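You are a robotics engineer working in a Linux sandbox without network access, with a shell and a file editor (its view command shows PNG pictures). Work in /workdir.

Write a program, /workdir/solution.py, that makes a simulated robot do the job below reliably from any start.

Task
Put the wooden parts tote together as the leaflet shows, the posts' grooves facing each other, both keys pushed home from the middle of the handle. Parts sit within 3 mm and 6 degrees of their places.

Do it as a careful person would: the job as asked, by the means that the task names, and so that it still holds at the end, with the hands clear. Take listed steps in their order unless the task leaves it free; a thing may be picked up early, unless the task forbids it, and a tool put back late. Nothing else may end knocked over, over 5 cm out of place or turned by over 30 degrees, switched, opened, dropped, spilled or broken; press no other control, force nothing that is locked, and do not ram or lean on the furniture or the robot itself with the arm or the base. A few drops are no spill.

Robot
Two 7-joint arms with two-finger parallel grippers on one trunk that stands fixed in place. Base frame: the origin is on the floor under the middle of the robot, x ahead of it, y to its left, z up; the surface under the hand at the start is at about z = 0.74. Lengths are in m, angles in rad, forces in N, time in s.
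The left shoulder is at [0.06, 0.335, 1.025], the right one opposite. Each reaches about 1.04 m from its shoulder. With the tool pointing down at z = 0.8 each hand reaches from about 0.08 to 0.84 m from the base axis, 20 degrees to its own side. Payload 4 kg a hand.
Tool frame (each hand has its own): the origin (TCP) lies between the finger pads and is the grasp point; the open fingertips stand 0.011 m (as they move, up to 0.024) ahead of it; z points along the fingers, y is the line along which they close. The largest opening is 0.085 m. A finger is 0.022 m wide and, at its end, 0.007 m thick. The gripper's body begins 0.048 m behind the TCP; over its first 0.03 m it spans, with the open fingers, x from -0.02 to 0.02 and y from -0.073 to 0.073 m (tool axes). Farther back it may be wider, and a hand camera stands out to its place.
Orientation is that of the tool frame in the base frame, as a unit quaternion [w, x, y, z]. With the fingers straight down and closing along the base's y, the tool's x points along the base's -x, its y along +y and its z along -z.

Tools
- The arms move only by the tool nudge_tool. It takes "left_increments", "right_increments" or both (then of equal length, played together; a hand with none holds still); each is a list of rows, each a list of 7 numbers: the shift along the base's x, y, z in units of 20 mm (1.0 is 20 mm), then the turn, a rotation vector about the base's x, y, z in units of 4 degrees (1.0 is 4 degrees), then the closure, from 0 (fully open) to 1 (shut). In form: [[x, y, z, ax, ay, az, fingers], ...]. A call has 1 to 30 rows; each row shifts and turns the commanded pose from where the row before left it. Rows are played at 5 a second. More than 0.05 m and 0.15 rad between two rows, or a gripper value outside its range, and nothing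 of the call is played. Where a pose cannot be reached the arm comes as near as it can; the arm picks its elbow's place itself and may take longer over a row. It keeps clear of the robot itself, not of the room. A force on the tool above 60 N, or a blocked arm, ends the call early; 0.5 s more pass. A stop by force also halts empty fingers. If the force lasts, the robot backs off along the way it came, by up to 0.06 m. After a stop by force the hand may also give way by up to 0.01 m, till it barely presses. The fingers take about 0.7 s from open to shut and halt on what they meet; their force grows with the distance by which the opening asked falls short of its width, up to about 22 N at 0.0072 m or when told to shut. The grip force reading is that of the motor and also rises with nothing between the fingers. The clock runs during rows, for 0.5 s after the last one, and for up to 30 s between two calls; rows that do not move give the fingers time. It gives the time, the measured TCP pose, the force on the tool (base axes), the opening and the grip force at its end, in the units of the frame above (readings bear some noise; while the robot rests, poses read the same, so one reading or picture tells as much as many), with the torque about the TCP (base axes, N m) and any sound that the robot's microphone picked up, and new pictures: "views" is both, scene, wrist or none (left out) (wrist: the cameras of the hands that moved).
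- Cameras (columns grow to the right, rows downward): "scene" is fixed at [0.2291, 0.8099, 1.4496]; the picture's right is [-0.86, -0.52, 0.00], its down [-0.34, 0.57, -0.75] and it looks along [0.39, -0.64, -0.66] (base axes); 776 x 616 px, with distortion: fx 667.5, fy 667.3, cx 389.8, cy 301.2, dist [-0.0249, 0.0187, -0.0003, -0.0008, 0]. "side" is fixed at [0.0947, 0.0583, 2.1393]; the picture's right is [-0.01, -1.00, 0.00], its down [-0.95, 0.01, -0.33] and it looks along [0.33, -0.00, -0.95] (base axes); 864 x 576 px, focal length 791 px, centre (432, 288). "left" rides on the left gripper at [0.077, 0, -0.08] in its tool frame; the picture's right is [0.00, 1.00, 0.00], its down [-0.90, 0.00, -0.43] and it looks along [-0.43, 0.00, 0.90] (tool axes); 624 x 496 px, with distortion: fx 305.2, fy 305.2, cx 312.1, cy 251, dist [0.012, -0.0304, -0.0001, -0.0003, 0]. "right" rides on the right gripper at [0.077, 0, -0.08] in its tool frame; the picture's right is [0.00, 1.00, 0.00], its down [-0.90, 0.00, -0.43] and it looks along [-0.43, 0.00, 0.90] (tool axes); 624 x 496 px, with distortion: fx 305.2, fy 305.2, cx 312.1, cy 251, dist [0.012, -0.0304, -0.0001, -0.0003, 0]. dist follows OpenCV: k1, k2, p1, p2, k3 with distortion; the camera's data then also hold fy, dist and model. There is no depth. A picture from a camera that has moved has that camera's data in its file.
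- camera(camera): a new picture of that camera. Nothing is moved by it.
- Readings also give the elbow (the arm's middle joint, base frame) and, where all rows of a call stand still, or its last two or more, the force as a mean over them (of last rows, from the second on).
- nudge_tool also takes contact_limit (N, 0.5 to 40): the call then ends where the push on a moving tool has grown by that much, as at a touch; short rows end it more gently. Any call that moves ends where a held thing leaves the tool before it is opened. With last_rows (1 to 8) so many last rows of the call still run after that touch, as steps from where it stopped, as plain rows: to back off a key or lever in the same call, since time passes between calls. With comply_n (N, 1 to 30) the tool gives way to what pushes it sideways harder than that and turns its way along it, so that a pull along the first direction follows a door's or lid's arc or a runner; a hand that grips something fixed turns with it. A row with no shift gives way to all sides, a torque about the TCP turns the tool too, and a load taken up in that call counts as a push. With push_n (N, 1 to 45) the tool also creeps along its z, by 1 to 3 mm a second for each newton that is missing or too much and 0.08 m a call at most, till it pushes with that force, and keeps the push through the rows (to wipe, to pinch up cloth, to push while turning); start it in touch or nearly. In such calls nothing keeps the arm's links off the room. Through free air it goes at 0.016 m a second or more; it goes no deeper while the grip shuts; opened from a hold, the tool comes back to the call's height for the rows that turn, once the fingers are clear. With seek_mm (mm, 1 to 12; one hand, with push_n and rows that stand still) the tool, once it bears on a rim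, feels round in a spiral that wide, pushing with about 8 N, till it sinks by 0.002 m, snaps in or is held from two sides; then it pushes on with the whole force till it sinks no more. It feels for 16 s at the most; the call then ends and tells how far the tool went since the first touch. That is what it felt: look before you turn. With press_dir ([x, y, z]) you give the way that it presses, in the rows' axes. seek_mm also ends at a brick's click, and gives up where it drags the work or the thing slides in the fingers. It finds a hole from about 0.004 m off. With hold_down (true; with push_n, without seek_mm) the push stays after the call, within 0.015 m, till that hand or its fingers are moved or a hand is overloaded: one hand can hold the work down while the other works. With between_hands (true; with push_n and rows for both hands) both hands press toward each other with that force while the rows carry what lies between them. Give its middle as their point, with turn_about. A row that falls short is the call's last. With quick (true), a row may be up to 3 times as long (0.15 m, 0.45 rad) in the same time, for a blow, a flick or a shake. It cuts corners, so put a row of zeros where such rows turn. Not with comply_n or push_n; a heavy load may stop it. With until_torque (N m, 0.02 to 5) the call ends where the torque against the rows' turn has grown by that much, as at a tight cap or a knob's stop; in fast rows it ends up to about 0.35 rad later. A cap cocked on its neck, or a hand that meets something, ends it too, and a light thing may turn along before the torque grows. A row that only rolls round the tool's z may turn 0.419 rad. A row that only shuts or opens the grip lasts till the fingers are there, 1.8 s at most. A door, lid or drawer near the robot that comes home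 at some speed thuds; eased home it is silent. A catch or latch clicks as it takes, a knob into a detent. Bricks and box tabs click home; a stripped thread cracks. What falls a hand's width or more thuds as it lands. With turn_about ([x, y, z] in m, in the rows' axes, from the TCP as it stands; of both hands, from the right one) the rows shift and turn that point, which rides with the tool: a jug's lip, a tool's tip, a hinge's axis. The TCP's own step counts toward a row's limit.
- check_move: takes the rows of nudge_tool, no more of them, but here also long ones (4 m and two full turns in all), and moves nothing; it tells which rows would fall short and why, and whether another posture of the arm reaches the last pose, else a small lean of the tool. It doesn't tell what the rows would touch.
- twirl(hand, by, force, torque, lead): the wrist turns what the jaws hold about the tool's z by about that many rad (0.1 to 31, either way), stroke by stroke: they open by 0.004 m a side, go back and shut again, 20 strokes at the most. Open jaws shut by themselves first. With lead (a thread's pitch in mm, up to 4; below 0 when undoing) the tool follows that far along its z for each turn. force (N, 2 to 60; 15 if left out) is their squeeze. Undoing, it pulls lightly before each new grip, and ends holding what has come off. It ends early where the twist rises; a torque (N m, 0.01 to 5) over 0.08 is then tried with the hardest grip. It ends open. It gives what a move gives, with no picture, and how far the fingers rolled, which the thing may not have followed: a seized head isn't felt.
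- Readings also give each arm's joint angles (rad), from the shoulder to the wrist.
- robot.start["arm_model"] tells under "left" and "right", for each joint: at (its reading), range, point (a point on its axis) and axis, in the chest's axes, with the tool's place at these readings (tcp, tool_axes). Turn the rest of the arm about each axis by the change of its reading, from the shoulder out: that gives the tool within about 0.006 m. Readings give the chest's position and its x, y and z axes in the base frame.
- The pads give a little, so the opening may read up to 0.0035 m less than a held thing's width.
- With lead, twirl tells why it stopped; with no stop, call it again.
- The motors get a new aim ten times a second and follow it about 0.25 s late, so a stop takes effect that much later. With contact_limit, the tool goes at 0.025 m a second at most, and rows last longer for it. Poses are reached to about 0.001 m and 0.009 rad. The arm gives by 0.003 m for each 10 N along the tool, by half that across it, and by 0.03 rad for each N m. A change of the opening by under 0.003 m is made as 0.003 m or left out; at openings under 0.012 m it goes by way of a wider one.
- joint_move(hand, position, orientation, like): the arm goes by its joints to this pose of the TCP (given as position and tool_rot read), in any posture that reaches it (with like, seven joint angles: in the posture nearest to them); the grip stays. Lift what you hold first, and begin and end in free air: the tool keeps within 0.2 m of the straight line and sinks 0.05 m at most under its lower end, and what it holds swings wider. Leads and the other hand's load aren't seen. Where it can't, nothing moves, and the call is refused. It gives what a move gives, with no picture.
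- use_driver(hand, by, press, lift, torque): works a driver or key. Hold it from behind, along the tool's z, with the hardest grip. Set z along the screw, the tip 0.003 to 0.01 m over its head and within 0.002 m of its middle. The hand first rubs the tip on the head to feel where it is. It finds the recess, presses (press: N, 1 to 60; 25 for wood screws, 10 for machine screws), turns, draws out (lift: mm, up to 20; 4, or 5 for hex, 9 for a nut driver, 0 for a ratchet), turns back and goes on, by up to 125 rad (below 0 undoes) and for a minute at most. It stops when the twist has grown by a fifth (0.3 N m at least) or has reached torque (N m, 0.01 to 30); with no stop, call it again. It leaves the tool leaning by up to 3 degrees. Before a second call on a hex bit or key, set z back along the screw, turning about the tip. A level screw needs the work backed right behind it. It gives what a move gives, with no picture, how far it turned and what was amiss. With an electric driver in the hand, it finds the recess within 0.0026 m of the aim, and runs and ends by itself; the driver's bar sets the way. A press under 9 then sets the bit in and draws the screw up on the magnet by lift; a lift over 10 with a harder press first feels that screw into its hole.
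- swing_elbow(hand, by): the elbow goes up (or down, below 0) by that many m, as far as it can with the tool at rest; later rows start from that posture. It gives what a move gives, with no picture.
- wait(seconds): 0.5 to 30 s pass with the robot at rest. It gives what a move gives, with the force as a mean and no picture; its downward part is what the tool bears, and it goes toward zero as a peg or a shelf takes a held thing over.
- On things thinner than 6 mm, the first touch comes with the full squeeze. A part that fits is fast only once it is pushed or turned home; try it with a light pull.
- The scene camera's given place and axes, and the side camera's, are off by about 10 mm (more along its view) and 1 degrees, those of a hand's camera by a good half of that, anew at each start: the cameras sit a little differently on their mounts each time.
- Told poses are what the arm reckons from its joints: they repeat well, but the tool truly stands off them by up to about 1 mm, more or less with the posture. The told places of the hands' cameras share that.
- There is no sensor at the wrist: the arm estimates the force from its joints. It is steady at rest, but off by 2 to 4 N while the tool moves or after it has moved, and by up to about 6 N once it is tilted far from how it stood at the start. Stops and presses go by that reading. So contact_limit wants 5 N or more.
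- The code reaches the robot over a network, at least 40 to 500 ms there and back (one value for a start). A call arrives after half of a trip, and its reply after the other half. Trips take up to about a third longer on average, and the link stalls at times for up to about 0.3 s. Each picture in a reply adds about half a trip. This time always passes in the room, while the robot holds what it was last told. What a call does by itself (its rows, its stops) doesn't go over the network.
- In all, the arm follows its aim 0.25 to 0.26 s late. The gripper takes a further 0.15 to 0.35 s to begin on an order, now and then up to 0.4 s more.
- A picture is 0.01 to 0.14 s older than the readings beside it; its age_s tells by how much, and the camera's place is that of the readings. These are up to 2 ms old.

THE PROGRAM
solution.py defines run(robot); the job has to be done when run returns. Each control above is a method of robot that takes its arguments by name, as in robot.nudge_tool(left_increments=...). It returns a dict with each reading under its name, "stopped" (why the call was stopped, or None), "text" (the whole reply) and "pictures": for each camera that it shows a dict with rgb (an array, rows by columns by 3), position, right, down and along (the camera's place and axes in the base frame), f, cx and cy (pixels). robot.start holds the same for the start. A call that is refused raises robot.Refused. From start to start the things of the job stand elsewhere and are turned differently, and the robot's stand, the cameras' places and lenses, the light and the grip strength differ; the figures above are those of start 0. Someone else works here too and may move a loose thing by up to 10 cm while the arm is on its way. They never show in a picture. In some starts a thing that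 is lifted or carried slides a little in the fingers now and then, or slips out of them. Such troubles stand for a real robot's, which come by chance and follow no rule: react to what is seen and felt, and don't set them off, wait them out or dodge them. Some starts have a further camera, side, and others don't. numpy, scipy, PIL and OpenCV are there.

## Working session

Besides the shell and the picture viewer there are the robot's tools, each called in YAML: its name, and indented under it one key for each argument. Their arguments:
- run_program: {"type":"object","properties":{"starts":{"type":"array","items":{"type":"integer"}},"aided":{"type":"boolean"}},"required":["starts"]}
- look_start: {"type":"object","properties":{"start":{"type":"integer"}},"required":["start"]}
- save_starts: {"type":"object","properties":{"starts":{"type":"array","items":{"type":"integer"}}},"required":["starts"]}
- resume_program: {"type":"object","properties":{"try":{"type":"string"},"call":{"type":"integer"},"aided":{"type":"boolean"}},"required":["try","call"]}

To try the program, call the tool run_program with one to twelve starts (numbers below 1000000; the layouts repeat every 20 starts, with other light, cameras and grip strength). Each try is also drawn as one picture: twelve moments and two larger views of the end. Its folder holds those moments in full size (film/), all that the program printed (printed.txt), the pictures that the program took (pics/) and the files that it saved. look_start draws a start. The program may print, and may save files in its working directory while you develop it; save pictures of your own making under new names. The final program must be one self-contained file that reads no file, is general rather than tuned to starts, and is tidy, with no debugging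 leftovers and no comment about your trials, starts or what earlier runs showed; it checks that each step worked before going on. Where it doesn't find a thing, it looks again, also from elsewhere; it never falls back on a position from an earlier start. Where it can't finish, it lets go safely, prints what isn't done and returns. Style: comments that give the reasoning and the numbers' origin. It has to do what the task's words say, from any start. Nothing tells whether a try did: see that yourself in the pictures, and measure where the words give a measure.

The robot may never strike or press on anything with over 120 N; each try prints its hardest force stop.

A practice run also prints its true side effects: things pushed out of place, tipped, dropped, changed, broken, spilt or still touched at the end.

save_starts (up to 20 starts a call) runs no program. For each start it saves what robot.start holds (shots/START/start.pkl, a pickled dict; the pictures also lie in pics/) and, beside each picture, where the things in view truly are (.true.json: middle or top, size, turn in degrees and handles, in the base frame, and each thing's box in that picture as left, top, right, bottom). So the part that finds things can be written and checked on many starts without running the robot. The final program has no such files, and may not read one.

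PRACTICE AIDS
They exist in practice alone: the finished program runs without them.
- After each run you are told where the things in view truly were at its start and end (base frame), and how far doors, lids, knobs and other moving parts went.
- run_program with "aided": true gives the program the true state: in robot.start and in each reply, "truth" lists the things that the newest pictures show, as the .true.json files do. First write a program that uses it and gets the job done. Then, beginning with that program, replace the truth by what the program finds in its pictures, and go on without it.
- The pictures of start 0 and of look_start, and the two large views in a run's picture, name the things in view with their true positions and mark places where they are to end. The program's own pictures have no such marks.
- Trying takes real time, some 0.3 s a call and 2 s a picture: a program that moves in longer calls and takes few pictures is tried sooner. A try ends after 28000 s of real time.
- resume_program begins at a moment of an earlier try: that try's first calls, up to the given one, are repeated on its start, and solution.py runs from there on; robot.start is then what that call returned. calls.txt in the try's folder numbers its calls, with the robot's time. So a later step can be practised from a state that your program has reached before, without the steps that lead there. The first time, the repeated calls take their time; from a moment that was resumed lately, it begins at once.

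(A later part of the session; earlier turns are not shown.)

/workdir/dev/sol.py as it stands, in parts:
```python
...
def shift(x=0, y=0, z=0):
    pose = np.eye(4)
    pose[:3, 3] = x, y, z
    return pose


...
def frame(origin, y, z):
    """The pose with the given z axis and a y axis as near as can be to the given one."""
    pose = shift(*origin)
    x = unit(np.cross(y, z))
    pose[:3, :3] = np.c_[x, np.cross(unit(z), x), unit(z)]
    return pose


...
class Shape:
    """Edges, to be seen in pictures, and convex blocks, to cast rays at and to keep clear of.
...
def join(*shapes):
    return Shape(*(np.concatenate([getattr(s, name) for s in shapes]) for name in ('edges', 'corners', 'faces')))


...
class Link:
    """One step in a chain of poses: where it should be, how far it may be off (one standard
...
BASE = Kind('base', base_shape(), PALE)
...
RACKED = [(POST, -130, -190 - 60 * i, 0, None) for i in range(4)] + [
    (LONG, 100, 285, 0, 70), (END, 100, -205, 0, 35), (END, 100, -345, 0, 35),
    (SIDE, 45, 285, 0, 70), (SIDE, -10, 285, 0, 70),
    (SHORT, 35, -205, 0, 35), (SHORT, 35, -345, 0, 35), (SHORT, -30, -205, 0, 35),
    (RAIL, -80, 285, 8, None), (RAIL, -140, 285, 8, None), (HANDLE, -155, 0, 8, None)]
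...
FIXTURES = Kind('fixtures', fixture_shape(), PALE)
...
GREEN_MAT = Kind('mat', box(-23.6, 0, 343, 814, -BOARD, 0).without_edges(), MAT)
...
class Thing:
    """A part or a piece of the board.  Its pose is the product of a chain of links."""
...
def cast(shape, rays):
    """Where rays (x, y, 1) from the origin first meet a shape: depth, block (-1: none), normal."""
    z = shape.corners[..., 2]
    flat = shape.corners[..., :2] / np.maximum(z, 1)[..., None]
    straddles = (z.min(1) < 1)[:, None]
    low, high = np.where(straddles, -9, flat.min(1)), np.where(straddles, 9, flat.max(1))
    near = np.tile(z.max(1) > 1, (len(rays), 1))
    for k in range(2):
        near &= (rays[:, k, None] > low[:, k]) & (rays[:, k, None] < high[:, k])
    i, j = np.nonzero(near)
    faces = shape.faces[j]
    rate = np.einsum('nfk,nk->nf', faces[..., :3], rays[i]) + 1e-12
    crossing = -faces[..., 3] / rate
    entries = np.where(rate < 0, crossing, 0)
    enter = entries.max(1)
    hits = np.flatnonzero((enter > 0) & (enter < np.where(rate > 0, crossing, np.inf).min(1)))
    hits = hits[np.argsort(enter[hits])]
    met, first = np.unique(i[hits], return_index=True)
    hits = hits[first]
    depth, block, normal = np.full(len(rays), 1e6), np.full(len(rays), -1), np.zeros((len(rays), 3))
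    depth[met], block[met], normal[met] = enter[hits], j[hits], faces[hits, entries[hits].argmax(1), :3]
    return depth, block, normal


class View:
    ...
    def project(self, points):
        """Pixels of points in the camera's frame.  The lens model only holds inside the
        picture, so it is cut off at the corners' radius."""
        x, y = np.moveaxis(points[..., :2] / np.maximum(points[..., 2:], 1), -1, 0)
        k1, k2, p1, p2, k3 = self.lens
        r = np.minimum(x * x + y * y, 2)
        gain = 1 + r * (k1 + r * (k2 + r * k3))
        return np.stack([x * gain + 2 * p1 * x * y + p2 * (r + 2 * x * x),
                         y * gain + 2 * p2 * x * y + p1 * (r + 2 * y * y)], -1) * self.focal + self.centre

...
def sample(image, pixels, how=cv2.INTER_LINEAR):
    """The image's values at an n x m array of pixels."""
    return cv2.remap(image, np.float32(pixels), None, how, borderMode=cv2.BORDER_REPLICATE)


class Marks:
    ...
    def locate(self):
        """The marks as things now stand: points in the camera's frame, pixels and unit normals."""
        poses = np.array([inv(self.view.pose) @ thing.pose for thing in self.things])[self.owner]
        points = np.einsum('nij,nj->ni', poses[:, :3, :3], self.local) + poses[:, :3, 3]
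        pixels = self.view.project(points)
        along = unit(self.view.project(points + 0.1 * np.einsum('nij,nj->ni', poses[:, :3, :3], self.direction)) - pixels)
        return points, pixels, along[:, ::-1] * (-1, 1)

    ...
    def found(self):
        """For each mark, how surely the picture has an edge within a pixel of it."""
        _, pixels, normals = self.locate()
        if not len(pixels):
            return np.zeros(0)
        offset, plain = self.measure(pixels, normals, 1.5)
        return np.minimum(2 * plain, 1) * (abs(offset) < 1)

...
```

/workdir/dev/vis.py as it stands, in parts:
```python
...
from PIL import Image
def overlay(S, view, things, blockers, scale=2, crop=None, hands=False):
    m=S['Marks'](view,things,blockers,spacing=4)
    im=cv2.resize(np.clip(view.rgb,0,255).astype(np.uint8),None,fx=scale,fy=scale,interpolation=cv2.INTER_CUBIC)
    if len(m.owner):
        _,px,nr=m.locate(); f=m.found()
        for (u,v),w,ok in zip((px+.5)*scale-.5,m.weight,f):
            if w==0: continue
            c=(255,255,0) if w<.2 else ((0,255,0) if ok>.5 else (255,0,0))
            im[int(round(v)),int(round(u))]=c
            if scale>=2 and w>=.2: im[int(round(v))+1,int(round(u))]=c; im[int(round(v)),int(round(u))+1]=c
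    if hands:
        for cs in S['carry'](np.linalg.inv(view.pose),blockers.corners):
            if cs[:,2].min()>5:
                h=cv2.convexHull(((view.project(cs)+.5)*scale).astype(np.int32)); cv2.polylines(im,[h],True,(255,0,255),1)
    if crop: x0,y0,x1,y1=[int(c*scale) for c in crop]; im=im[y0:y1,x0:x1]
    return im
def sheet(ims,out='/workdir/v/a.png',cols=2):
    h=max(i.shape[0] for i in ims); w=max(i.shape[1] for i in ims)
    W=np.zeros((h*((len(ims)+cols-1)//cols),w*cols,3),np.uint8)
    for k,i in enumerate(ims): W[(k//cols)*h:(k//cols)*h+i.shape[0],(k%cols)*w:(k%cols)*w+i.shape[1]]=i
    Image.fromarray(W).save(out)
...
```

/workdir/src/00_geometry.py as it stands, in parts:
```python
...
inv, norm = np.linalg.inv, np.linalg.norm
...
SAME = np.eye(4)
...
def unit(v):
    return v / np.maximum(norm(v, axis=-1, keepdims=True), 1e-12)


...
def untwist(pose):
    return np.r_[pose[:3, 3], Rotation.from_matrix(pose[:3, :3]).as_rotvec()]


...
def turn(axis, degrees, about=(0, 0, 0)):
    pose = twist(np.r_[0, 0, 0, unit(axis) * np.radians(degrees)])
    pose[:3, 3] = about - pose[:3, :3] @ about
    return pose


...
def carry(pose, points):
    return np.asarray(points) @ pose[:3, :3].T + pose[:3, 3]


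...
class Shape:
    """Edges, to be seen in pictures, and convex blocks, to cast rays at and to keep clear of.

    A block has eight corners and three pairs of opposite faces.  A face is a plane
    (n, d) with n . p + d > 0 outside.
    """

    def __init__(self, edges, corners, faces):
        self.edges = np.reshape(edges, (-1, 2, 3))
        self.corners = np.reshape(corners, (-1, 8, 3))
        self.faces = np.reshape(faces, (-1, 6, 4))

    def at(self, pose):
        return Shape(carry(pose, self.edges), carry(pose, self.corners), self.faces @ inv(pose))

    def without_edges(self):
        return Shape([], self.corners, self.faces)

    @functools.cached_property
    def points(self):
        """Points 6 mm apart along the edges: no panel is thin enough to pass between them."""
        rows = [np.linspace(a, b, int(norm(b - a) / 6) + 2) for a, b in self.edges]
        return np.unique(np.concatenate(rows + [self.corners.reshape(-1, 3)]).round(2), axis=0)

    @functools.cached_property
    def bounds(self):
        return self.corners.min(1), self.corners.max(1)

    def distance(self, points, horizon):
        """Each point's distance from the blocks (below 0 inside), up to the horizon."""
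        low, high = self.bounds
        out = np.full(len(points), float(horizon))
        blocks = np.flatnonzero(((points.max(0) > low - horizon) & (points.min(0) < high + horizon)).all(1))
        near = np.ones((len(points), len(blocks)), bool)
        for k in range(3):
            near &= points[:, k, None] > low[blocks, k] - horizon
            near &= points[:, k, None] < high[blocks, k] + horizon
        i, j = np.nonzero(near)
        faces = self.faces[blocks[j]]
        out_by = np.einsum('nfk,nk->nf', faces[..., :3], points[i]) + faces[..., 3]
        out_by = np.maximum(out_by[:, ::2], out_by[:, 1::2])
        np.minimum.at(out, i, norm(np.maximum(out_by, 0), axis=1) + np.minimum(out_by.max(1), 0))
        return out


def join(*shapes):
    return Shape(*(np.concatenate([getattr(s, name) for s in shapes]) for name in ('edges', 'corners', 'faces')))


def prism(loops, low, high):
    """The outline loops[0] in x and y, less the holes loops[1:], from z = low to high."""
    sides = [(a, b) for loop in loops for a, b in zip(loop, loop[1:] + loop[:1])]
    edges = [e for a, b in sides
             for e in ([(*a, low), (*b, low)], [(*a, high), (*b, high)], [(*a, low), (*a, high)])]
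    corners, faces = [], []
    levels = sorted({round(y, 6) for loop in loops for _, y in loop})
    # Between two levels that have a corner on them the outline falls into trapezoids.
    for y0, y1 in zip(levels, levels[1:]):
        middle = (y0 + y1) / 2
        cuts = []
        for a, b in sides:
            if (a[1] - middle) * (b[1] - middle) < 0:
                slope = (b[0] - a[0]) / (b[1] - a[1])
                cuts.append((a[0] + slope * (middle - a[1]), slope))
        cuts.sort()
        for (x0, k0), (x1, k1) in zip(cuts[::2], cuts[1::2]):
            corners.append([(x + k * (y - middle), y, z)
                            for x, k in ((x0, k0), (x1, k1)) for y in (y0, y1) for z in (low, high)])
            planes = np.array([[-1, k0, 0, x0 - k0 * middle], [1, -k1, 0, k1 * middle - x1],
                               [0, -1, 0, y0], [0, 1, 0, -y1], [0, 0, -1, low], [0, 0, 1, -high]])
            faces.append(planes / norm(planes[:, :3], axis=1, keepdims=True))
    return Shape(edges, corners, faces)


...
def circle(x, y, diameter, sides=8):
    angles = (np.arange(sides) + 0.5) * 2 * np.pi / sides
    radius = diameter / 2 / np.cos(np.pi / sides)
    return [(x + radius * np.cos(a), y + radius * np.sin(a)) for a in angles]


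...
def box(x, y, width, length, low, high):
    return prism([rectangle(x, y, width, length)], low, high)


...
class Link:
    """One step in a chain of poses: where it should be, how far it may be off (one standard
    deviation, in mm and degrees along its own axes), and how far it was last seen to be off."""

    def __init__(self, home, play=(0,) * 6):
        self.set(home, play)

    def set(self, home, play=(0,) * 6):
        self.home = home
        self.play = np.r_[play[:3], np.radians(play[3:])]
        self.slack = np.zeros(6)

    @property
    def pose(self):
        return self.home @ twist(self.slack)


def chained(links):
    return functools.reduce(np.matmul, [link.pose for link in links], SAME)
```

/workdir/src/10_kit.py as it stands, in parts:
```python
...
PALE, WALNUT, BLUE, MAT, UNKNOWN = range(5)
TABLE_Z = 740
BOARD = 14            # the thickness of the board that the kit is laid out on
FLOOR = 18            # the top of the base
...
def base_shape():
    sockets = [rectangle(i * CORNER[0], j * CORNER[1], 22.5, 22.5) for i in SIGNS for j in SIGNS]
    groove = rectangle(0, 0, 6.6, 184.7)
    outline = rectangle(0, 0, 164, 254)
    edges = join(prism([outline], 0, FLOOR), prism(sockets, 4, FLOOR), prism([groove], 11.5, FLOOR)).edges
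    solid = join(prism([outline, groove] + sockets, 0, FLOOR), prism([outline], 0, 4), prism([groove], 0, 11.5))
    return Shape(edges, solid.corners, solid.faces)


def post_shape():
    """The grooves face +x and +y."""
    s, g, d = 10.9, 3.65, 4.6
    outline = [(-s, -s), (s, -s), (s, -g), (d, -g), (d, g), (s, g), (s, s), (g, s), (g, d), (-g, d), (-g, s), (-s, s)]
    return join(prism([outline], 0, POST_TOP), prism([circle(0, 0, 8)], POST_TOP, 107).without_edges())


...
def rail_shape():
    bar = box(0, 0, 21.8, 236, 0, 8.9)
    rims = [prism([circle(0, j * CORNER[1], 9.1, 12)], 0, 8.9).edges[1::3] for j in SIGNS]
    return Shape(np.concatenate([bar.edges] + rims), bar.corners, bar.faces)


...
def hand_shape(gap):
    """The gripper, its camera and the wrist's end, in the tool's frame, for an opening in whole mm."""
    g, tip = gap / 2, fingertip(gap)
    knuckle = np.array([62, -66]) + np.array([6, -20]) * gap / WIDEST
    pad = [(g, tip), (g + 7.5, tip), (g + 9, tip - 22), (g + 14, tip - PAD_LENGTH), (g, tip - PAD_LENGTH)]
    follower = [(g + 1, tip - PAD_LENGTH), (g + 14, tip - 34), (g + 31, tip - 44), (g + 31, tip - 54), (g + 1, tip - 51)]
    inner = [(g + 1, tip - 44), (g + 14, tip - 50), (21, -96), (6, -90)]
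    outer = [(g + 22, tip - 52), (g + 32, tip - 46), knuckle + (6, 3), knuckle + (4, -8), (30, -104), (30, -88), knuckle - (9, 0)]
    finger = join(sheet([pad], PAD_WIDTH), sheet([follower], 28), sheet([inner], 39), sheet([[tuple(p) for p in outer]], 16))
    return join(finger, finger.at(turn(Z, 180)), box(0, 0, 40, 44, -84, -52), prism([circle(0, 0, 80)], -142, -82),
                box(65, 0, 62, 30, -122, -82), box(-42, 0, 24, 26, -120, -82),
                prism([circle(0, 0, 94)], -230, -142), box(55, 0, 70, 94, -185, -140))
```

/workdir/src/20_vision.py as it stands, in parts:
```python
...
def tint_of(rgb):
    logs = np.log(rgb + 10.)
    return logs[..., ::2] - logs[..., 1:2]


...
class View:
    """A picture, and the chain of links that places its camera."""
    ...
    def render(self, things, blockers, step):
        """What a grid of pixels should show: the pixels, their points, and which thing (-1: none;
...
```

View /workdir/v/a.png

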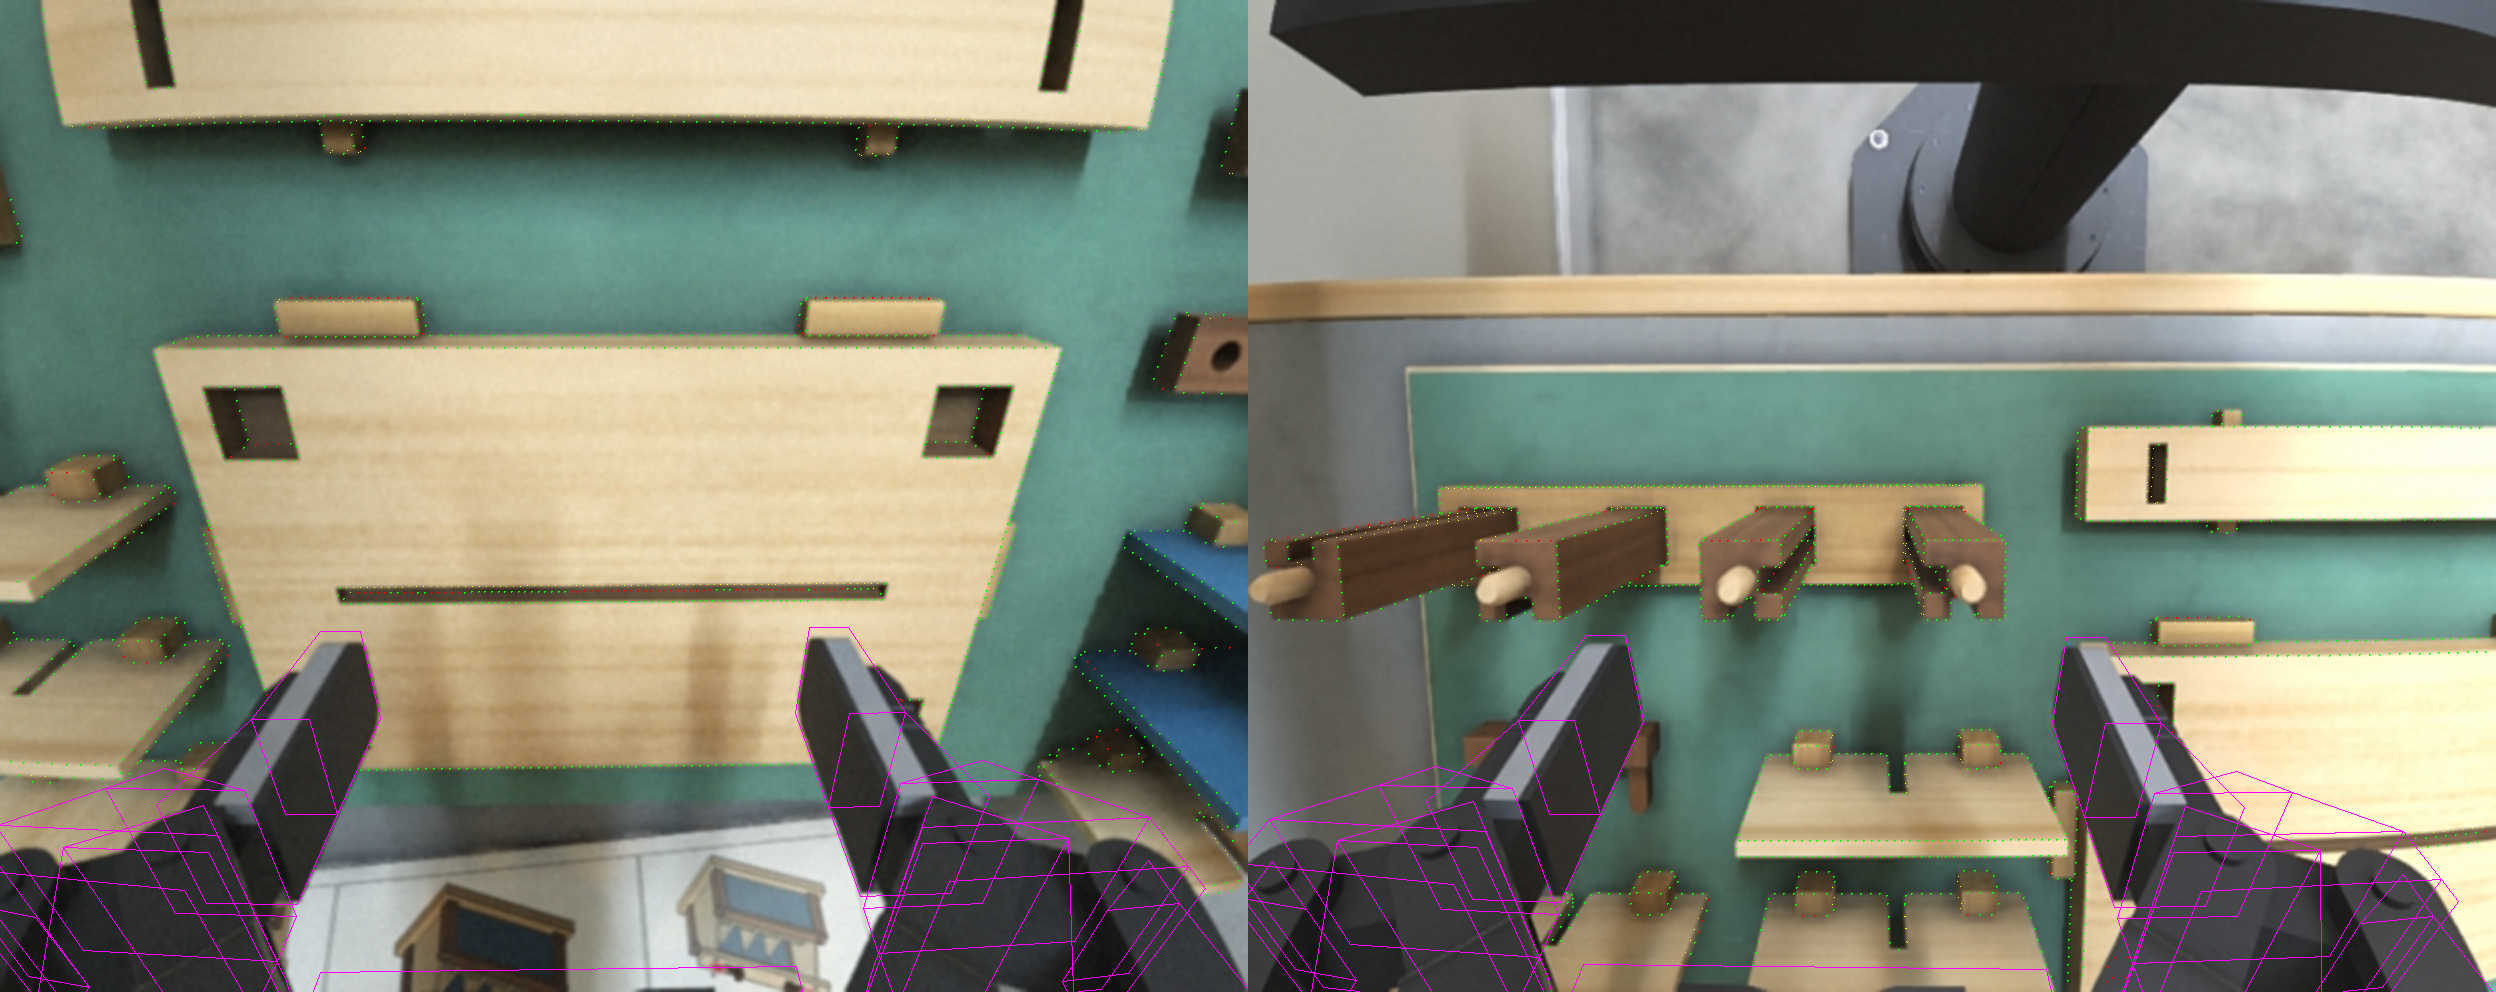

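```bash
cd /workdir/dev && cat > starts.py <<'E'
import pickle,json,numpy as np
def load(i):
    s=pickle.load(open(f'/workdir/shots/{i}/start.pkl','rb'))
    things=[]
    for c in s['pictures']:
        for t in json.load(open(f'/workdir/shots/{i}/pics/000_{c}.true.json'))['things']:
            if not any(t['centre']==u['centre'] for u in things): things.append(t)
    posts=[t for t in things if t['name']=='grooved post']; p0=max(posts,key=lambda t:t['centre'][1])
    kit=np.array(p0['centre'][:2])*1000+[130,190]
    return s,kit,[t for t in things if t['name']=='handle key']
E
cat > t2.py <<'E'
import vis,starts,numpy as np
S=vis.load(); globals().update({k:v for k,v in S.items() if k[:2]!='__'})
def told(p): return frame(p['position']*1000,p['down'],p['along'])
for i in range(20):
    s,k,keys=starts.load(i); kit=Link(shift(*k,754))
    things=[Thing(GREEN_MAT,kit),Thing(FIXTURES,kit),Thing(BASE,kit)]+[Thing(kind,kit,Link(shift(x,y,z))) for kind,x,y,z,_ in RACKED]
    out=f'{i:2d}'
    for c in('scene','right','left'):
        v=View(s['pictures'][c],Link(told(s['pictures'][c])))
        px,pts,own=v.render(things,join(Shape([],[],[])),4); col=np.array([t.kind.colour for t in things]+[4,4])[own]
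        a=v.rgb[px[:,1],px[:,0]]; t=tint_of(a)
        green=(t[:,0]<-.18)&(t[:,1]<0.03)&(a[:,1]>50); m=np.median(t[green&(col==3)],0)
        pale=np.median(t[(col==0)&(t[:,0]>m[0]+.25)&(a.mean(1)>120)],0); wal=np.median(t[(col==1)&(t[:,0]>m[0]+.4)&(a.mean(1)<150)],0)
        out+=f' | {c[0]} m{m[0]:5.2f},{m[1]:5.2f} {np.median(a[green&(col==3),1]):3.0f} p{pale[0]:5.2f},{pale[1]:5.2f} w{wal[0]:5.2f},{wal[1]:5.2f}'
    print(out)
E
python3 t2.py 2>/dev/null
```

```text
 0 | s m-0.31,-0.09 127 p 0.11,-0.21 w 0.28,-0.27 | r m-0.36,-0.04 103 p 0.05,-0.15 w 0.20,-0.21 | l m-0.35,-0.06 133 p 0.05,-0.16 w 0.24,-0.24
 1 | s m-0.34,-0.09 111 p 0.07,-0.21 w 0.24,-0.25 | r m-0.31,-0.10 105 p 0.10,-0.23 w 0.27,-0.29 | l m-0.33,-0.10 114 p 0.08,-0.23 w 0.28,-0.30
 2 | s m-0.32,-0.14 100 p 0.11,-0.31 w 0.17,-0.38 | r m-0.30,-0.12 118 p 0.11,-0.25 w 0.23,-0.30 | l m-0.34,-0.10 120 p 0.09,-0.25 w 0.27,-0.30
 3 | s m-0.34,-0.12 106 p 0.08,-0.26 w 0.25,-0.29 | r m-0.31,-0.16 110 p 0.10,-0.29 w 0.27,-0.37 | l m-0.30,-0.12 112 p 0.12,-0.26 w 0.30,-0.30
 4 | s m-0.34,-0.09 111 p 0.08,-0.20 w 0.21,-0.26 | r m-0.33,-0.09  97 p 0.10,-0.23 w 0.22,-0.29 | l m-0.32,-0.10 116 p 0.11,-0.23 w 0.24,-0.24
 5 | s m-0.28,-0.10 126 p 0.11,-0.21 w 0.32,-0.29 | r m-0.31,-0.11 122 p 0.09,-0.22 w 0.25,-0.28 | l m-0.30,-0.09 142 p 0.09,-0.19 w 0.30,-0.28
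 6 | s m-0.31,-0.11 129 p 0.11,-0.24 w 0.28,-0.29 | r m-0.33,-0.04 121 p 0.09,-0.17 w 0.24,-0.22 | l m-0.34,-0.06 141 p 0.07,-0.18 w 0.27,-0.25
 7 | s m-0.32,-0.10 131 p 0.10,-0.20 w 0.24,-0.23 | r m-0.33,-0.08 113 p 0.07,-0.18 w 0.20,-0.25 | l m-0.35,-0.06 122 p 0.07,-0.19 w 0.24,-0.25
 8 | s m-0.30,-0.11 106 p 0.11,-0.23 w 0.28,-0.27 | r m-0.34,-0.09 124 p 0.08,-0.21 w 0.25,-0.28 | l m-0.30,-0.10 129 p 0.11,-0.21 w 0.30,-0.28
 9 | s m-0.36,-0.06 111 p 0.06,-0.17 w 0.17,-0.19 | r m-0.31,-0.09 150 p 0.04,-0.21 w 0.23,-0.25 | l m-0.34,-0.08 121 p 0.08,-0.20 w 0.26,-0.26
10 | s m-0.32,-0.07 125 p 0.10,-0.21 w 0.28,-0.27 | r m-0.29,-0.09 129 p 0.14,-0.22 w 0.30,-0.29 | l m-0.28,-0.07 135 p 0.14,-0.20 w 0.33,-0.28
11 | s m-0.34,-0.08 133 p 0.09,-0.22 w 0.25,-0.27 | r m-0.34,-0.07 131 p 0.09,-0.21 w 0.21,-0.23 | l m-0.31,-0.09 143 p 0.12,-0.23 w 0.30,-0.29
12 | s m-0.27,-0.10 124 p 0.09,-0.16 w 0.30,-0.29 | r m-0.28,-0.10 119 p 0.10,-0.21 w 0.24,-0.24 | l m-0.32,-0.08 113 p 0.06,-0.19 w 0.25,-0.27
13 | s m-0.29,-0.08 115 p 0.11,-0.21 w 0.29,-0.26 | r m-0.28,-0.11 107 p 0.13,-0.24 w 0.25,-0.27 | l m-0.26,-0.12 116 p 0.13,-0.23 w 0.33,-0.29
14 | s m-0.34,-0.05 111 p 0.08,-0.18 w 0.24,-0.21 | r m-0.36,-0.05 111 p 0.06,-0.18 w 0.18,-0.20 | l m-0.37,-0.05 139 p 0.05,-0.17 w 0.22,-0.23
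15 | s m-0.28,-0.07 112 p 0.14,-0.21 w 0.28,-0.19 | r m-0.31,-0.06 138 p 0.10,-0.19 w 0.24,-0.23 | l m-0.29,-0.08 107 p 0.12,-0.21 w 0.29,-0.26
16 | s m-0.30,-0.09 122 p 0.11,-0.19 w 0.24,-0.23 | r m-0.30,-0.10 142 p 0.11,-0.22 w 0.28,-0.28 | l m-0.35,-0.06 119 p 0.06,-0.18 w 0.25,-0.25
17 | s m-0.32,-0.06 116 p 0.10,-0.20 w 0.21,-0.16 | r m-0.30,-0.06 102 p 0.12,-0.20 w 0.24,-0.22 | l m-0.31,-0.06  88 p 0.11,-0.17 w 0.26,-0.18
18 | s m-0.33,-0.11 125 p 0.06,-0.20 w 0.23,-0.27 | r m-0.28,-0.15 104 p 0.11,-0.26 w 0.24,-0.30 | l m-0.32,-0.13 130 p 0.08,-0.23 w 0.25,-0.28
19 | s m-0.30,-0.07 114 p 0.11,-0.18 w 0.23,-0.25 | r m-0.28,-0.08 125 p 0.12,-0.19 w 0.26,-0.23 | l m-0.27,-0.08 127 p 0.12,-0.19 w 0.32,-0.26
```

```bash
cd /workdir/src && python3 - <<'E'
import re
s=open('00_geometry.py').read()
s=s.replace('''    """Edges, to be seen in pictures, and convex blocks, to cast rays at and to keep clear of.

    A block has eight corners and three pairs of opposite faces.  A face is a plane
    (n, d) with n . p + d > 0 outside.
    """

    def __init__(self, edges, corners, faces):
        self.edges = np.reshape(edges, (-1, 2, 3))
        self.corners = np.reshape(corners, (-1, 8, 3))
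        self.faces = np.reshape(faces, (-1, 6, 4))

    def at(self, pose):
        return Shape(carry(pose, self.edges), carry(pose, self.corners), self.faces @ inv(pose))

    def without_edges(self):
        return Shape([], self.corners, self.faces)

    @functools.cached_property
    def points(self):
        """Points 6 mm apart along the edges: no panel is thin enough to pass between them."""
        rows = [np.linspace(a, b, int(norm(b - a) / 6) + 2) for a, b in self.edges]
        return np.unique(np.concatenate(rows + [self.corners.reshape(-1, 3)]).round(2), axis=0)
''','''    """Edges, to be seen in pictures; convex blocks and points along their edges, to keep clear of.

    A block has eight corners and three pairs of opposite faces.  A face is a plane
    (n, d) with n . p + d > 0 outside.
    """

    def __init__(self, edges, corners, faces, points):
        self.edges = np.reshape(edges, (-1, 2, 3))
        self.corners = np.reshape(corners, (-1, 8, 3))
        self.faces = np.reshape(faces, (-1, 6, 4))
        self.points = np.reshape(points, (-1, 3))

    def at(self, pose):
        return Shape(carry(pose, self.edges), carry(pose, self.corners), self.faces @ inv(pose), carry(pose, self.points))

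    def with_edges(self, edges=()):
        return Shape(edges, self.corners, self.faces, self.points)

    def grown(self, by):
        """The blocks alone, each of their faces moved outward."""
        corners = self.corners + 1.7 * by * unit(self.corners - self.corners.mean(1, keepdims=True))
        return Shape([], corners, self.faces - (0, 0, 0, by), self.points)
''')
s=s.replace("""    return Shape(*(np.concatenate([getattr(s, name) for s in shapes]) for name in ('edges', 'corners', 'faces')))""",
"""    return Shape(*(np.concatenate([getattr(s, name) for s in shapes]) for name in ('edges', 'corners', 'faces', 'points')))""")
s=s.replace("""    return Shape(edges, corners, faces)
""","""    # With points 6 mm apart along the edges, no panel is thin enough to pass between them.
    points = np.concatenate([np.linspace(a, b, int(norm(np.subtract(b, a)) / 6) + 2) for a, b in edges])
    return Shape(edges, corners, faces, np.unique(points.round(3), axis=0))
""")
open('00_geometry.py','w').write(s)
s=open('10_kit.py').read()
s=s.replace("""    solid = join(prism([outline, groove] + sockets, 0, FLOOR), prism([outline], 0, 4), prism([groove], 0, 11.5))
    return Shape(edges, solid.corners, solid.faces)""","""    solid = join(prism([outline, groove] + sockets, 0, FLOOR), prism([outline], 0, 4), prism([groove], 0, 11.5))
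    return solid.with_edges(edges)""")
s=s.replace("return Shape(np.concatenate([bar.edges] + rims), bar.corners, bar.faces)","return bar.with_edges(np.concatenate([bar.edges] + rims))")
s=s.replace('.without_edges()','.with_edges()')
s=s.replace('''    @property
    def solid(self):
        return self.kind.shape.at(self.pose)
''','''    @property
    def solid(self):
        return self.kind.shape.at(self.pose)

    @property
    def own(self):
        """The link that moves this thing alone."""
        return [link for link in self.links if link.play.any()][-1]
''')
s=s.replace("prism([circle(0, 0, 94)], -230, -142), box(55, 0, 70, 94, -185, -140))","prism([circle(0, 0, 94)], -230, -142), box(55, 0, 70, 94, -185, -140)).with_edges()")
open('10_kit.py','w').write(s)
E
cat > 20_vision.py <<'E'


# ---------------------------------------------------------------- seeing
# A colour is judged by its tint, (log R/G, log B/G), which shade hardly changes.  These are
# the kit's tints under a neutral light, in the order PALE, WALNUT, BLUE, MAT, UNKNOWN.

TINTS = np.array([[0.09, -0.21], [0.26, -0.26], [-0.49, 0.27], [-0.32, -0.09], [0, 0]])
MARK_ERROR = 0.6      # px; neighbouring marks err alike, so each counts as no better than this


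def tint_of(rgb):
    logs = np.log(rgb + 10.)
    return logs[..., ::2] - logs[..., 1:2]


def sample(image, pixels, how=cv2.INTER_LINEAR):
    """The image's values at an n x m array of pixels."""
    return cv2.remap(image, np.float32(pixels), None, how, borderMode=cv2.BORDER_REPLICATE)


def cast(shape, rays):
    """Where rays (x, y, 1) from the origin first meet a shape: depth, block (-1: none), normal."""
    z = shape.corners[..., 2]
    flat = shape.corners[..., :2] / np.maximum(z, 1)[..., None]
    straddles = (z.min(1) < 1)[:, None]
    low, high = np.where(straddles, -9, flat.min(1)), np.where(straddles, 9, flat.max(1))
    near = np.tile(z.max(1) > 1, (len(rays), 1))
    for k in range(2):
        near &= (rays[:, k, None] > low[:, k]) & (rays[:, k, None] < high[:, k])
    i, j = np.nonzero(near)
    faces = shape.faces[j]
    rate = np.einsum('nfk,nk->nf', faces[..., :3], rays[i]) + 1e-12
    crossing = -faces[..., 3] / rate
    entries = np.where(rate < 0, crossing, 0)
    enter = entries.max(1)
    hits = np.flatnonzero((enter > 0) & (enter < np.where(rate > 0, crossing, np.inf).min(1)))
    hits = hits[np.argsort(enter[hits])]
    met, first = np.unique(i[hits], return_index=True)
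    hits = hits[first]
    depth, block, normal = np.full(len(rays), 1e6), np.full(len(rays), -1), np.zeros((len(rays), 3))
    depth[met], block[met], normal[met] = enter[hits], j[hits], faces[hits, entries[hits].argmax(1), :3]
    return depth, block, normal


class View:
    """A picture, the chain of links that places its camera, and the hands' shapes at that moment."""

    def __init__(self, picture, hands, *links):
        self.picture, self.hands, self.links = picture, hands, links
        self.size = np.array(picture['rgb'].shape[1::-1])
        self.focal = np.array([picture['f'], picture.get('fy', picture['f'])])
        self.centre = np.array([picture['cx'], picture['cy']])
        self.lens = np.array(picture.get('dist', np.zeros(5)), float)

    @property
    def pose(self):
        return chained(self.links)

    @functools.cached_property
    def rgb(self):
        return cv2.GaussianBlur(np.float32(self.picture['rgb']), (0, 0), 0.6)

    @functools.cached_property
    def colours(self):
        """Which of the kit's colours each pixel has.  The mat serves to take out the light's cast."""
        rgb = cv2.GaussianBlur(self.rgb, (0, 0), 0.6)
        tint = tint_of(rgb)
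        on_mat = norm(tint - TINTS[MAT], axis=2) < 0.12
        if on_mat.mean() > 0.02:
            tint -= np.median(tint[on_mat], axis=0) - TINTS[MAT]
        red, blue = tint[..., 0], tint[..., 1]
        # Pale wood turns yellow-brown in the shade, but never as red as walnut.
        walnut = (red > 0.1) & (red < 0.5) & (red + 0.5 * blue > 0.06) & (blue > -0.45)
        pale = (red > 0) & (blue < -0.11) | (rgb[..., 0] > 245)
        return np.select([(red < -0.2) & (blue > 0.12), (red < -0.14) & (blue < 0.04), walnut, pale],
                         [BLUE, MAT, WALNUT, PALE], UNKNOWN)

    def project(self, points):
        """Pixels of points in the camera's frame.  The lens model only holds inside the
        picture, so it is cut off at the corners' radius."""
        x, y = np.moveaxis(points[..., :2] / np.maximum(points[..., 2:], 1), -1, 0)
        k1, k2, p1, p2, k3 = self.lens
        r = np.minimum(x * x + y * y, 2)
        gain = 1 + r * (k1 + r * (k2 + r * k3))
        return np.stack([x * gain + 2 * p1 * x * y + p2 * (r + 2 * x * x),
                         y * gain + 2 * p2 * x * y + p1 * (r + 2 * y * y)], -1) * self.focal + self.centre

    def rays(self, pixels):
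        rays = np.c_[(pixels - self.centre) / self.focal, np.ones(len(pixels))]
        for _ in range(4):
            rays[:, :2] += (pixels - self.project(rays)) / self.focal
        return rays

    def on_plane(self, pixels, z):
        """Where the pixels' rays meet a level plane."""
        rays = self.rays(pixels) @ self.pose[:3, :3].T
        return self.pose[:3, 3] + rays * ((z - self.pose[2, 3]) / np.minimum(rays[:, 2:], -1e-3))

    def shows(self, pixels, margin=4):
        return ((pixels > margin) & (pixels < self.size - 1 - margin)).all(-1)

    def scene(self, things):
        """All solids in the camera's frame, and each block's owner: a thing's number, the next
        number for the hands, and, in a last entry that stands for no block, -1."""
        shapes = [thing.solid for thing in things] + [self.hands]
        owners = np.repeat(np.arange(len(shapes)), [len(shape.faces) for shape in shapes])
        return join(*shapes).at(inv(self.pose)), np.r_[owners, -1]


def leverage(links, points, pull, columns):
    """How far points that ride on a chain move along `pull` per unit of each free link's slack."""
    slopes, pivot = np.zeros((len(points), 6 * len(columns))), SAME
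    for link in links:
        pivot = pivot @ link.pose
        if link in columns:
            slopes[:, columns[link]] = np.c_[pull @ pivot[:3, :3], np.cross(points - pivot[:3, 3], pull) @ pivot[:3, :3]]
    return slopes


def unknowns(links):
    """For the links that have play: their columns in the equations, and how firmly each unknown is held."""
    links = [link for link in dict.fromkeys(links) if link.play.any()]
    columns = {link: slice(6 * k, 6 * k + 6) for k, link in enumerate(links)}
    return columns, np.concatenate([np.maximum(link.play, 1e-6) ** -2 for link in links])


class Marks:
    """Points, about 5 px apart, along those edges of the things (or of one of them) that a view should show."""

    def __init__(self, view, things, only=None):
        self.view, self.things = view, things
        scene, owners = view.scene(things)
        edge_owner = np.repeat(np.arange(len(things)), [len(thing.kind.shape.edges) for thing in things])
        start, span = scene.edges[:, 0], scene.edges[:, 1] - scene.edges[:, 0]
        nearest = np.maximum(norm(start + span / 2, axis=1) - norm(span, axis=1) / 3, 60)
        across = norm(np.cross(span, unit(start + span / 2)), axis=1)
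        counts = np.clip(across * view.focal[0] / nearest / 5, 1, 80).astype(int)
        if only:
            counts[edge_owner != things.index(only)] = 0
        edge = np.repeat(np.arange(len(counts)), counts)
        share = (np.arange(len(edge)) - np.repeat(np.cumsum(counts) - counts, counts) + 0.5) / counts[edge]
        points = start[edge] + span[edge] * share[:, None]
        keep = np.flatnonzero((points[:, 2] > 20) & view.shows(view.project(points)))
        keep = keep[cast(scene, points[keep] / points[keep, 2:])[0] > points[keep, 2] - 0.3]
        edge, share = edge[keep], share[keep]
        self.owner = edge_owner[edge]
        ends = np.concatenate([thing.kind.shape.edges for thing in things])[edge]
        self.local = ends[:, 0] + (ends[:, 1] - ends[:, 0]) * share[:, None]
        self.direction = unit(ends[:, 1] - ends[:, 0])
        self.locate()

        # What lies to either side says how plain the edge will be, and which way its tint changes.
        colours = np.array([thing.kind.colour for thing in things] + [UNKNOWN, UNKNOWN])
        (depth0, block0, face0), (depth1, block1, face1) = (
            cast(scene, view.rays(self.pixels + 0.7 * side * self.normals)) for side in (-1, 1))
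        colour0, colour1 = colours[owners[block0]], colours[owners[block1]]
        self.step = unit(TINTS[colour1] - TINTS[colour0]) * ((colour0 != UNKNOWN) & (colour1 != UNKNOWN))[:, None]
        self.weight = np.select([colour0 != colour1, (face0 * face1).sum(1) < 0.9, abs(depth0 - depth1) > 4],
                                [1, 0.6, 0.3], 0)

        # Edges less than 3 px apart run together in the picture; only the plainest is to be trusted.
        i, j = cKDTree(self.pixels).query_pairs(5, output_type='ndarray').T
        gap = abs(((self.pixels[i] - self.pixels[j]) * self.normals[i]).sum(1))
        rivals = (abs((self.normals[i] * self.normals[j]).sum(1)) > 0.9) & (gap > 0.4) & (gap < 3)
        i, j = np.r_[i[rivals], j[rivals]], np.r_[j[rivals], i[rivals]]
        self.weight[i[self.weight[j] >= self.weight[i]]] *= 0.15

    def locate(self):
        """Brings the marks' points (in the camera's frame), pixels and normals up to date."""
        to_camera = inv(self.view.pose)
        poses = np.array([to_camera @ thing.pose for thing in self.things])[self.owner]
        self.points = np.einsum('nij,nj->ni', poses[:, :3, :3], self.local) + poses[:, :3, 3]
        self.pixels = self.view.project(self.points)
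        ahead = self.view.project(self.points + 0.1 * np.einsum('nij,nj->ni', poses[:, :3, :3], self.direction))
        self.normals = unit(ahead - self.pixels)[:, ::-1] * (-1, 1)

    def slopes(self, columns):
        """How many pixels each mark moves along its normal per unit of each unknown."""
        eye = self.view.pose
        pull = np.stack([((self.view.project(self.points + 0.01 * axis) - self.pixels) * self.normals).sum(1)
                         for axis in (X, Y, Z)], 1)
        pull, points = 100 * pull @ eye[:3, :3].T, carry(eye, self.points)
        slopes = -leverage(self.view.links, points, pull, columns)
        for k in np.unique(self.owner):
            rows = self.owner == k
            slopes[rows] += leverage(self.things[k].links, points[rows], pull[rows], columns)
        return slopes

    def profiles(self, reach):
        """Along each mark's normal, every half pixel: the offset, the picture's slope, and its
        contrast where the slope has a peak.  A tint that changes the wrong way (a shadow, say) counts less."""
        steps = np.arange(-reach - 2, reach + 2.01, 0.5)
        spots = self.pixels[:, None] + steps[:, None] * self.normals[:, None]
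        aside = 1.5 * self.normals[:, None, ::-1] * (-1, 1)
        rgb = sum(sample(self.view.rgb, spots + s * aside, cv2.INTER_CUBIC) for s in (-1, 0, 1)).clip(0) / 3
        slope = norm(rgb[:, 4:-2] - rgb[:, 2:-4], axis=2)
        contrast = slope / (rgb[:, 3:-3].mean(2) + 40)
        tints = tint_of(rgb)
        agrees = ((tints[:, 6:] - tints[:, :-6]) * self.step[:, None]).sum(2)
        contrast *= np.where(self.step.any(1)[:, None], np.clip(0.3 + agrees / 0.1, 0.15, 1), 1)
        contrast[:, 1:-1] *= (slope[:, 1:-1] >= slope[:, :-2]) & (slope[:, 1:-1] > slope[:, 2:])
        contrast[:, [0, -1]] = 0
        return steps[3:-3], slope, contrast

    def measure(self, reach):
        """For each mark, how far along its normal the picture's edge lies, and how plain it is."""
        steps, slope, contrast = self.profiles(reach)
        rows = np.arange(len(slope))
        best = (np.sqrt(contrast) * np.exp(-(steps / reach) ** 2))[:, 1:-1].argmax(1) + 1
        before, at, after = (slope[rows, best + k] for k in (-1, 0, 1))
        offset = steps[best] + 0.25 * np.clip((before - after) / np.minimum(before - 2 * at + after, -1e-6), -1, 1)
        return offset, plainness(contrast[rows, best])

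    def found(self):
        """For each mark, how surely the picture has an edge within a pixel of it."""
        self.locate()
        offset, plain = self.measure(1.5)
        return np.minimum(2 * plain, 1) * (abs(offset) < 1)


def plainness(contrast):
    """From 0 to 1.  The cameras' grain alone gives contrasts of up to about 0.03."""
    return np.clip((contrast - 0.03) / 0.1, 0, 1)


def marks_in(views, things, only=None):
    return [marks for marks in (Marks(view, things, only) for view in views) if len(marks.owner)]


Support = namedtuple('Support', 'found expected')


def support(all_marks, things):
    """For each thing, the weight of its marks that have an edge under them, and that of all."""
    tally = np.zeros((len(things), 2))
    for marks in all_marks:
        np.add.at(tally, marks.owner, np.c_[marks.found() * marks.weight, marks.weight])
    return {thing: Support(*row) for thing, row in zip(things, tally)}


def fit(views, things, reaches=(4, 3, 2, 1.5), only=None):
    """Sets the slack of all links that have play (or of one thing's own) so that the things' edges
    fall on the pictures', looking for each within a shrinking reach (px).  Returns the support."""
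    #DEV record_fit(views, things, reaches, only)
    columns, firmness = unknowns([only.own] if only else [link for item in (*views, *things) for link in item.links])
    for k, reach in enumerate(reaches):
        if k % 2 == 0:
            all_marks = marks_in(views, things, only)
        if not all_marks:
            break
        rows = []
        for marks in all_marks:
            marks.locate()
            rows.append((*marks.measure(reach), marks.weight, marks.slopes(columns)))
        offset, plain, weight, slopes = map(np.concatenate, zip(*rows))
        slack = np.concatenate([link.slack for link in columns])
        change = np.zeros(len(slack))
        for _ in range(4):
            trust = plain * weight / MARK_ERROR ** 2 / (1 + ((offset - slopes @ change) / (reach / 3)) ** 2)
            change = np.linalg.solve(slopes.T @ (slopes * trust[:, None]) + np.diag(firmness),
                                     slopes.T @ (trust * offset) - firmness * slack)
        for link, own in columns.items():
            link.slack = link.slack + change[own]
    return support(all_marks, things)


def vote(views, things, thing, moves):
    """Which of many moves of a thing's own link (rows of six numbers) lays the most of its marks on
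    edges.  This reaches much farther than a fit.  Returns the move and its gain over staying."""
    reach = 45
    columns, _ = unknowns([thing.own])
    moves = np.r_[np.zeros((1, 6)), moves]
    score = np.zeros(len(moves))
    for marks in marks_in(views, things, thing):
        steps, _, contrast = marks.profiles(reach)
        merit = np.float32(plainness(contrast) * marks.weight[:, None])
        merit = cv2.GaussianBlur(cv2.dilate(merit, np.ones((1, 5))), (5, 1), 1)
        spot = np.rint(np.float32(2 * marks.slopes(columns)) @ np.float32(moves.T)).astype(int) + len(steps) // 2
        score += np.take_along_axis(merit, spot.clip(0, len(steps) - 1), 1).sum(0)
    return moves[score.argmax()], score.max() - score[0]


@functools.cache
def bare_mat():
    """The board from above, 4 mm to a pixel and the kit's origin in the middle: 1 where the mat is bare."""
    image = np.zeros((256, 256), np.float32)
    covers = [FIXTURES.shape, BASE.shape] + [kind.shape.at(shift(x, y, z)) for kind, x, y, z, _ in RACKED]
    for shape, value in [(GREEN_MAT.shape, 1)] + [(shape, 0) for shape in covers]:
        for corners in shape.corners:
            cv2.fillConvexPoly(image, cv2.convexHull(np.int32(np.rint(corners[:, :2] / 4 + 127.5))), value)
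    return cv2.GaussianBlur(image, (0, 0), 1.2)


def find_board(view, yaws):
    """The kit's pose by one view, and the area of green (mm2) that bears it out.  Whatever is green
    lies on the mat's own plane, so the green pixels are laid on that plane and the bare mat
    is slid over them."""
    z, corner, size = TABLE_Z + BOARD, np.array([-350, -1100]), (460, 550)
    ground = np.stack(np.meshgrid(*(4. * np.arange(n) for n in size), [z]), -1)[:, :, 0] + (*corner, 0)
    points = carry(inv(view.pose), ground)
    pixels = view.project(points)
    green = sample(np.float32(view.colours == MAT), pixels) * (view.shows(pixels) & (points[..., 2] > 0))
    best = 0, SAME
    for yaw in yaws:
        pattern = cv2.warpAffine(bare_mat(), cv2.getRotationMatrix2D((127.5, 127.5), -yaw, 1), (256, 256))
        _, area, _, place = cv2.minMaxLoc(cv2.matchTemplate(np.float32(green), pattern, cv2.TM_CCORR))
        if 16 * area > best[0]:
            best = 16 * area, shift(*(corner + 4 * (np.array(place) + 127.5)), z) @ turn(Z, yaw)
    return best[::-1]
E
cd ../dev && sed -i "s/m=S\['Marks'\](view,things,blockers,spacing=4)/m=S['Marks'](view,things); blockers=view.hands/; s/def overlay(S, view, things, blockers, /def overlay(S, view, things, /; s/_,px,nr=m.locate(); f=m.found()/f=m.found(); px=m.pixels/" vis.py && cat > t3.py <<'E'
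import vis,starts,time,numpy as np
S=vis.load(); globals().update({k:v for k,v in S.items() if k[:2]!='__'})
def told(p): return frame(p['position']*1000,p['down'],p['along'])
ims=[]
for i in range(20):
    s,k,keys=starts.load(i); out=f'{i:2d}'
    for c in s['pictures']:
        v=View(s['pictures'][c],None,Link(told(s['pictures'][c]))); t=time.time()
        K,a=find_board(v,np.arange(-30,31,2)); e=untwist(inv(shift(*k,754))@K)
        out+=f' | {c[:2]} {e[0]:4.0f} {e[1]:4.0f} {np.degrees(e[5]):3.0f} a{a/1000:4.0f}'
        if c=='right' and i in(0,8,19,15):
            pal=np.array([[230,210,160],[140,60,30],[30,80,220],[40,160,90],[0,0,0]],np.uint8); ims+=[v.picture['rgb'][::1,::1],pal[v.colours]]
    print(out,round(time.time()-t,2))
vis.sheet([cv2.resize(i,None,fx=.7,fy=.7,interpolation=cv2.INTER_AREA) for i in ims],cols=4)
E
python3 t3.py
```

```text
 0 | sc    9  -14   0 a  99 | ri   -3    2   0 a  55 | le    5   -2   0 a  92 | si   17   -6   0 a  94 0.19
 1 | sc    9  -14   0 a 126 | ri    5    2   0 a  54 | le   -3   10   0 a  94 | si    1  -14   0 a  86 0.18
 2 | sc   39    0   2 a  90 | ri    7    0   0 a  54 | le    3   -4  -2 a  90 | si    7    8   0 a 132 0.18
 3 | sc   -3  -34   0 a 100 | ri    5   -2   0 a  51 | le    9   -2   0 a 104 | si   -7   -6   0 a 117 0.18
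 4 | sc   11   20   0 a  82 | ri   -5    8   0 a  57 | le   -5    8   0 a  73 | si   19    0   0 a 121 0.18
 5 | sc  -17   10  -2 a  86 | ri   -1   -2   0 a  54 | le   -5   -2   0 a 100 | si   -1   14   0 a 105 0.18
 6 | sc   13  -42   0 a  92 | ri    1    2   0 a  55 | le    1    2   0 a  94 | si  -15   10   0 a  94 0.18
 7 | sc   -5   16   0 a 103 | ri   -5   -8   0 a  33 | le    7   -8   0 a  97 | si   23   12   0 a  84 0.18
 8 | sc    3    6   0 a 112 | ri   -1   -2   0 a  51 | le    7    2   0 a 105 | si   -5   -6   0 a  94 0.18
 9 | sc  -15  -22   0 a 101 | ri    9   -2   0 a  44 | le    5  -14   0 a  85 | si    1    2   0 a  66 0.18
10 | sc   13   20   0 a  85 | ri    9    0  -2 a  51 | le    1   12   0 a  80 | si    1   -8   0 a 126 0.18
11 | sc    7    4   0 a  89 | ri    3    0   0 a  56 | le   -9    4   0 a  90 | si    3    4   0 a  93 0.18
12 | sc    3   -4   0 a  92 | ri    3    0   0 a  64 | le   11   12   0 a 103 | si   11   -4   0 a 110 0.17
13 | sc   -1  -38   0 a 105 | ri    7   -2   0 a  63 | le   -1    2   0 a 107 | si   15   10   0 a 101 0.18
14 | sc    1   -2   0 a 106 | ri    1    2   0 a  57 | le    5   10   0 a  92 | si   -7   -6   0 a  96 0.2
15 | sc    7    2   0 a 128 | ri    3    2   0 a  52 | le    3    2   0 a  91 | si   11    6   0 a  74 0.18
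16 | sc  -19   14   0 a 111 | ri   -3    2   0 a  45 | le   -3   -2   0 a  82 | si    1  -10   0 a  92 0.18
17 | sc   23    2   2 a 122 | ri    3  -14   0 a  60 | le    3   -2   0 a  85 | si    7    2   0 a 112 0.18
18 | sc   -7  -12   0 a 119 | ri    1   -8   0 a  46 | le    1   -4   0 a  89 | si    1    8   0 a 111 0.18
19 | sc  -19   28   0 a 100 | ri    1    4   0 a  59 | le    5    0   0 a 102 | si    1  -12   0 a  90 0.18
```

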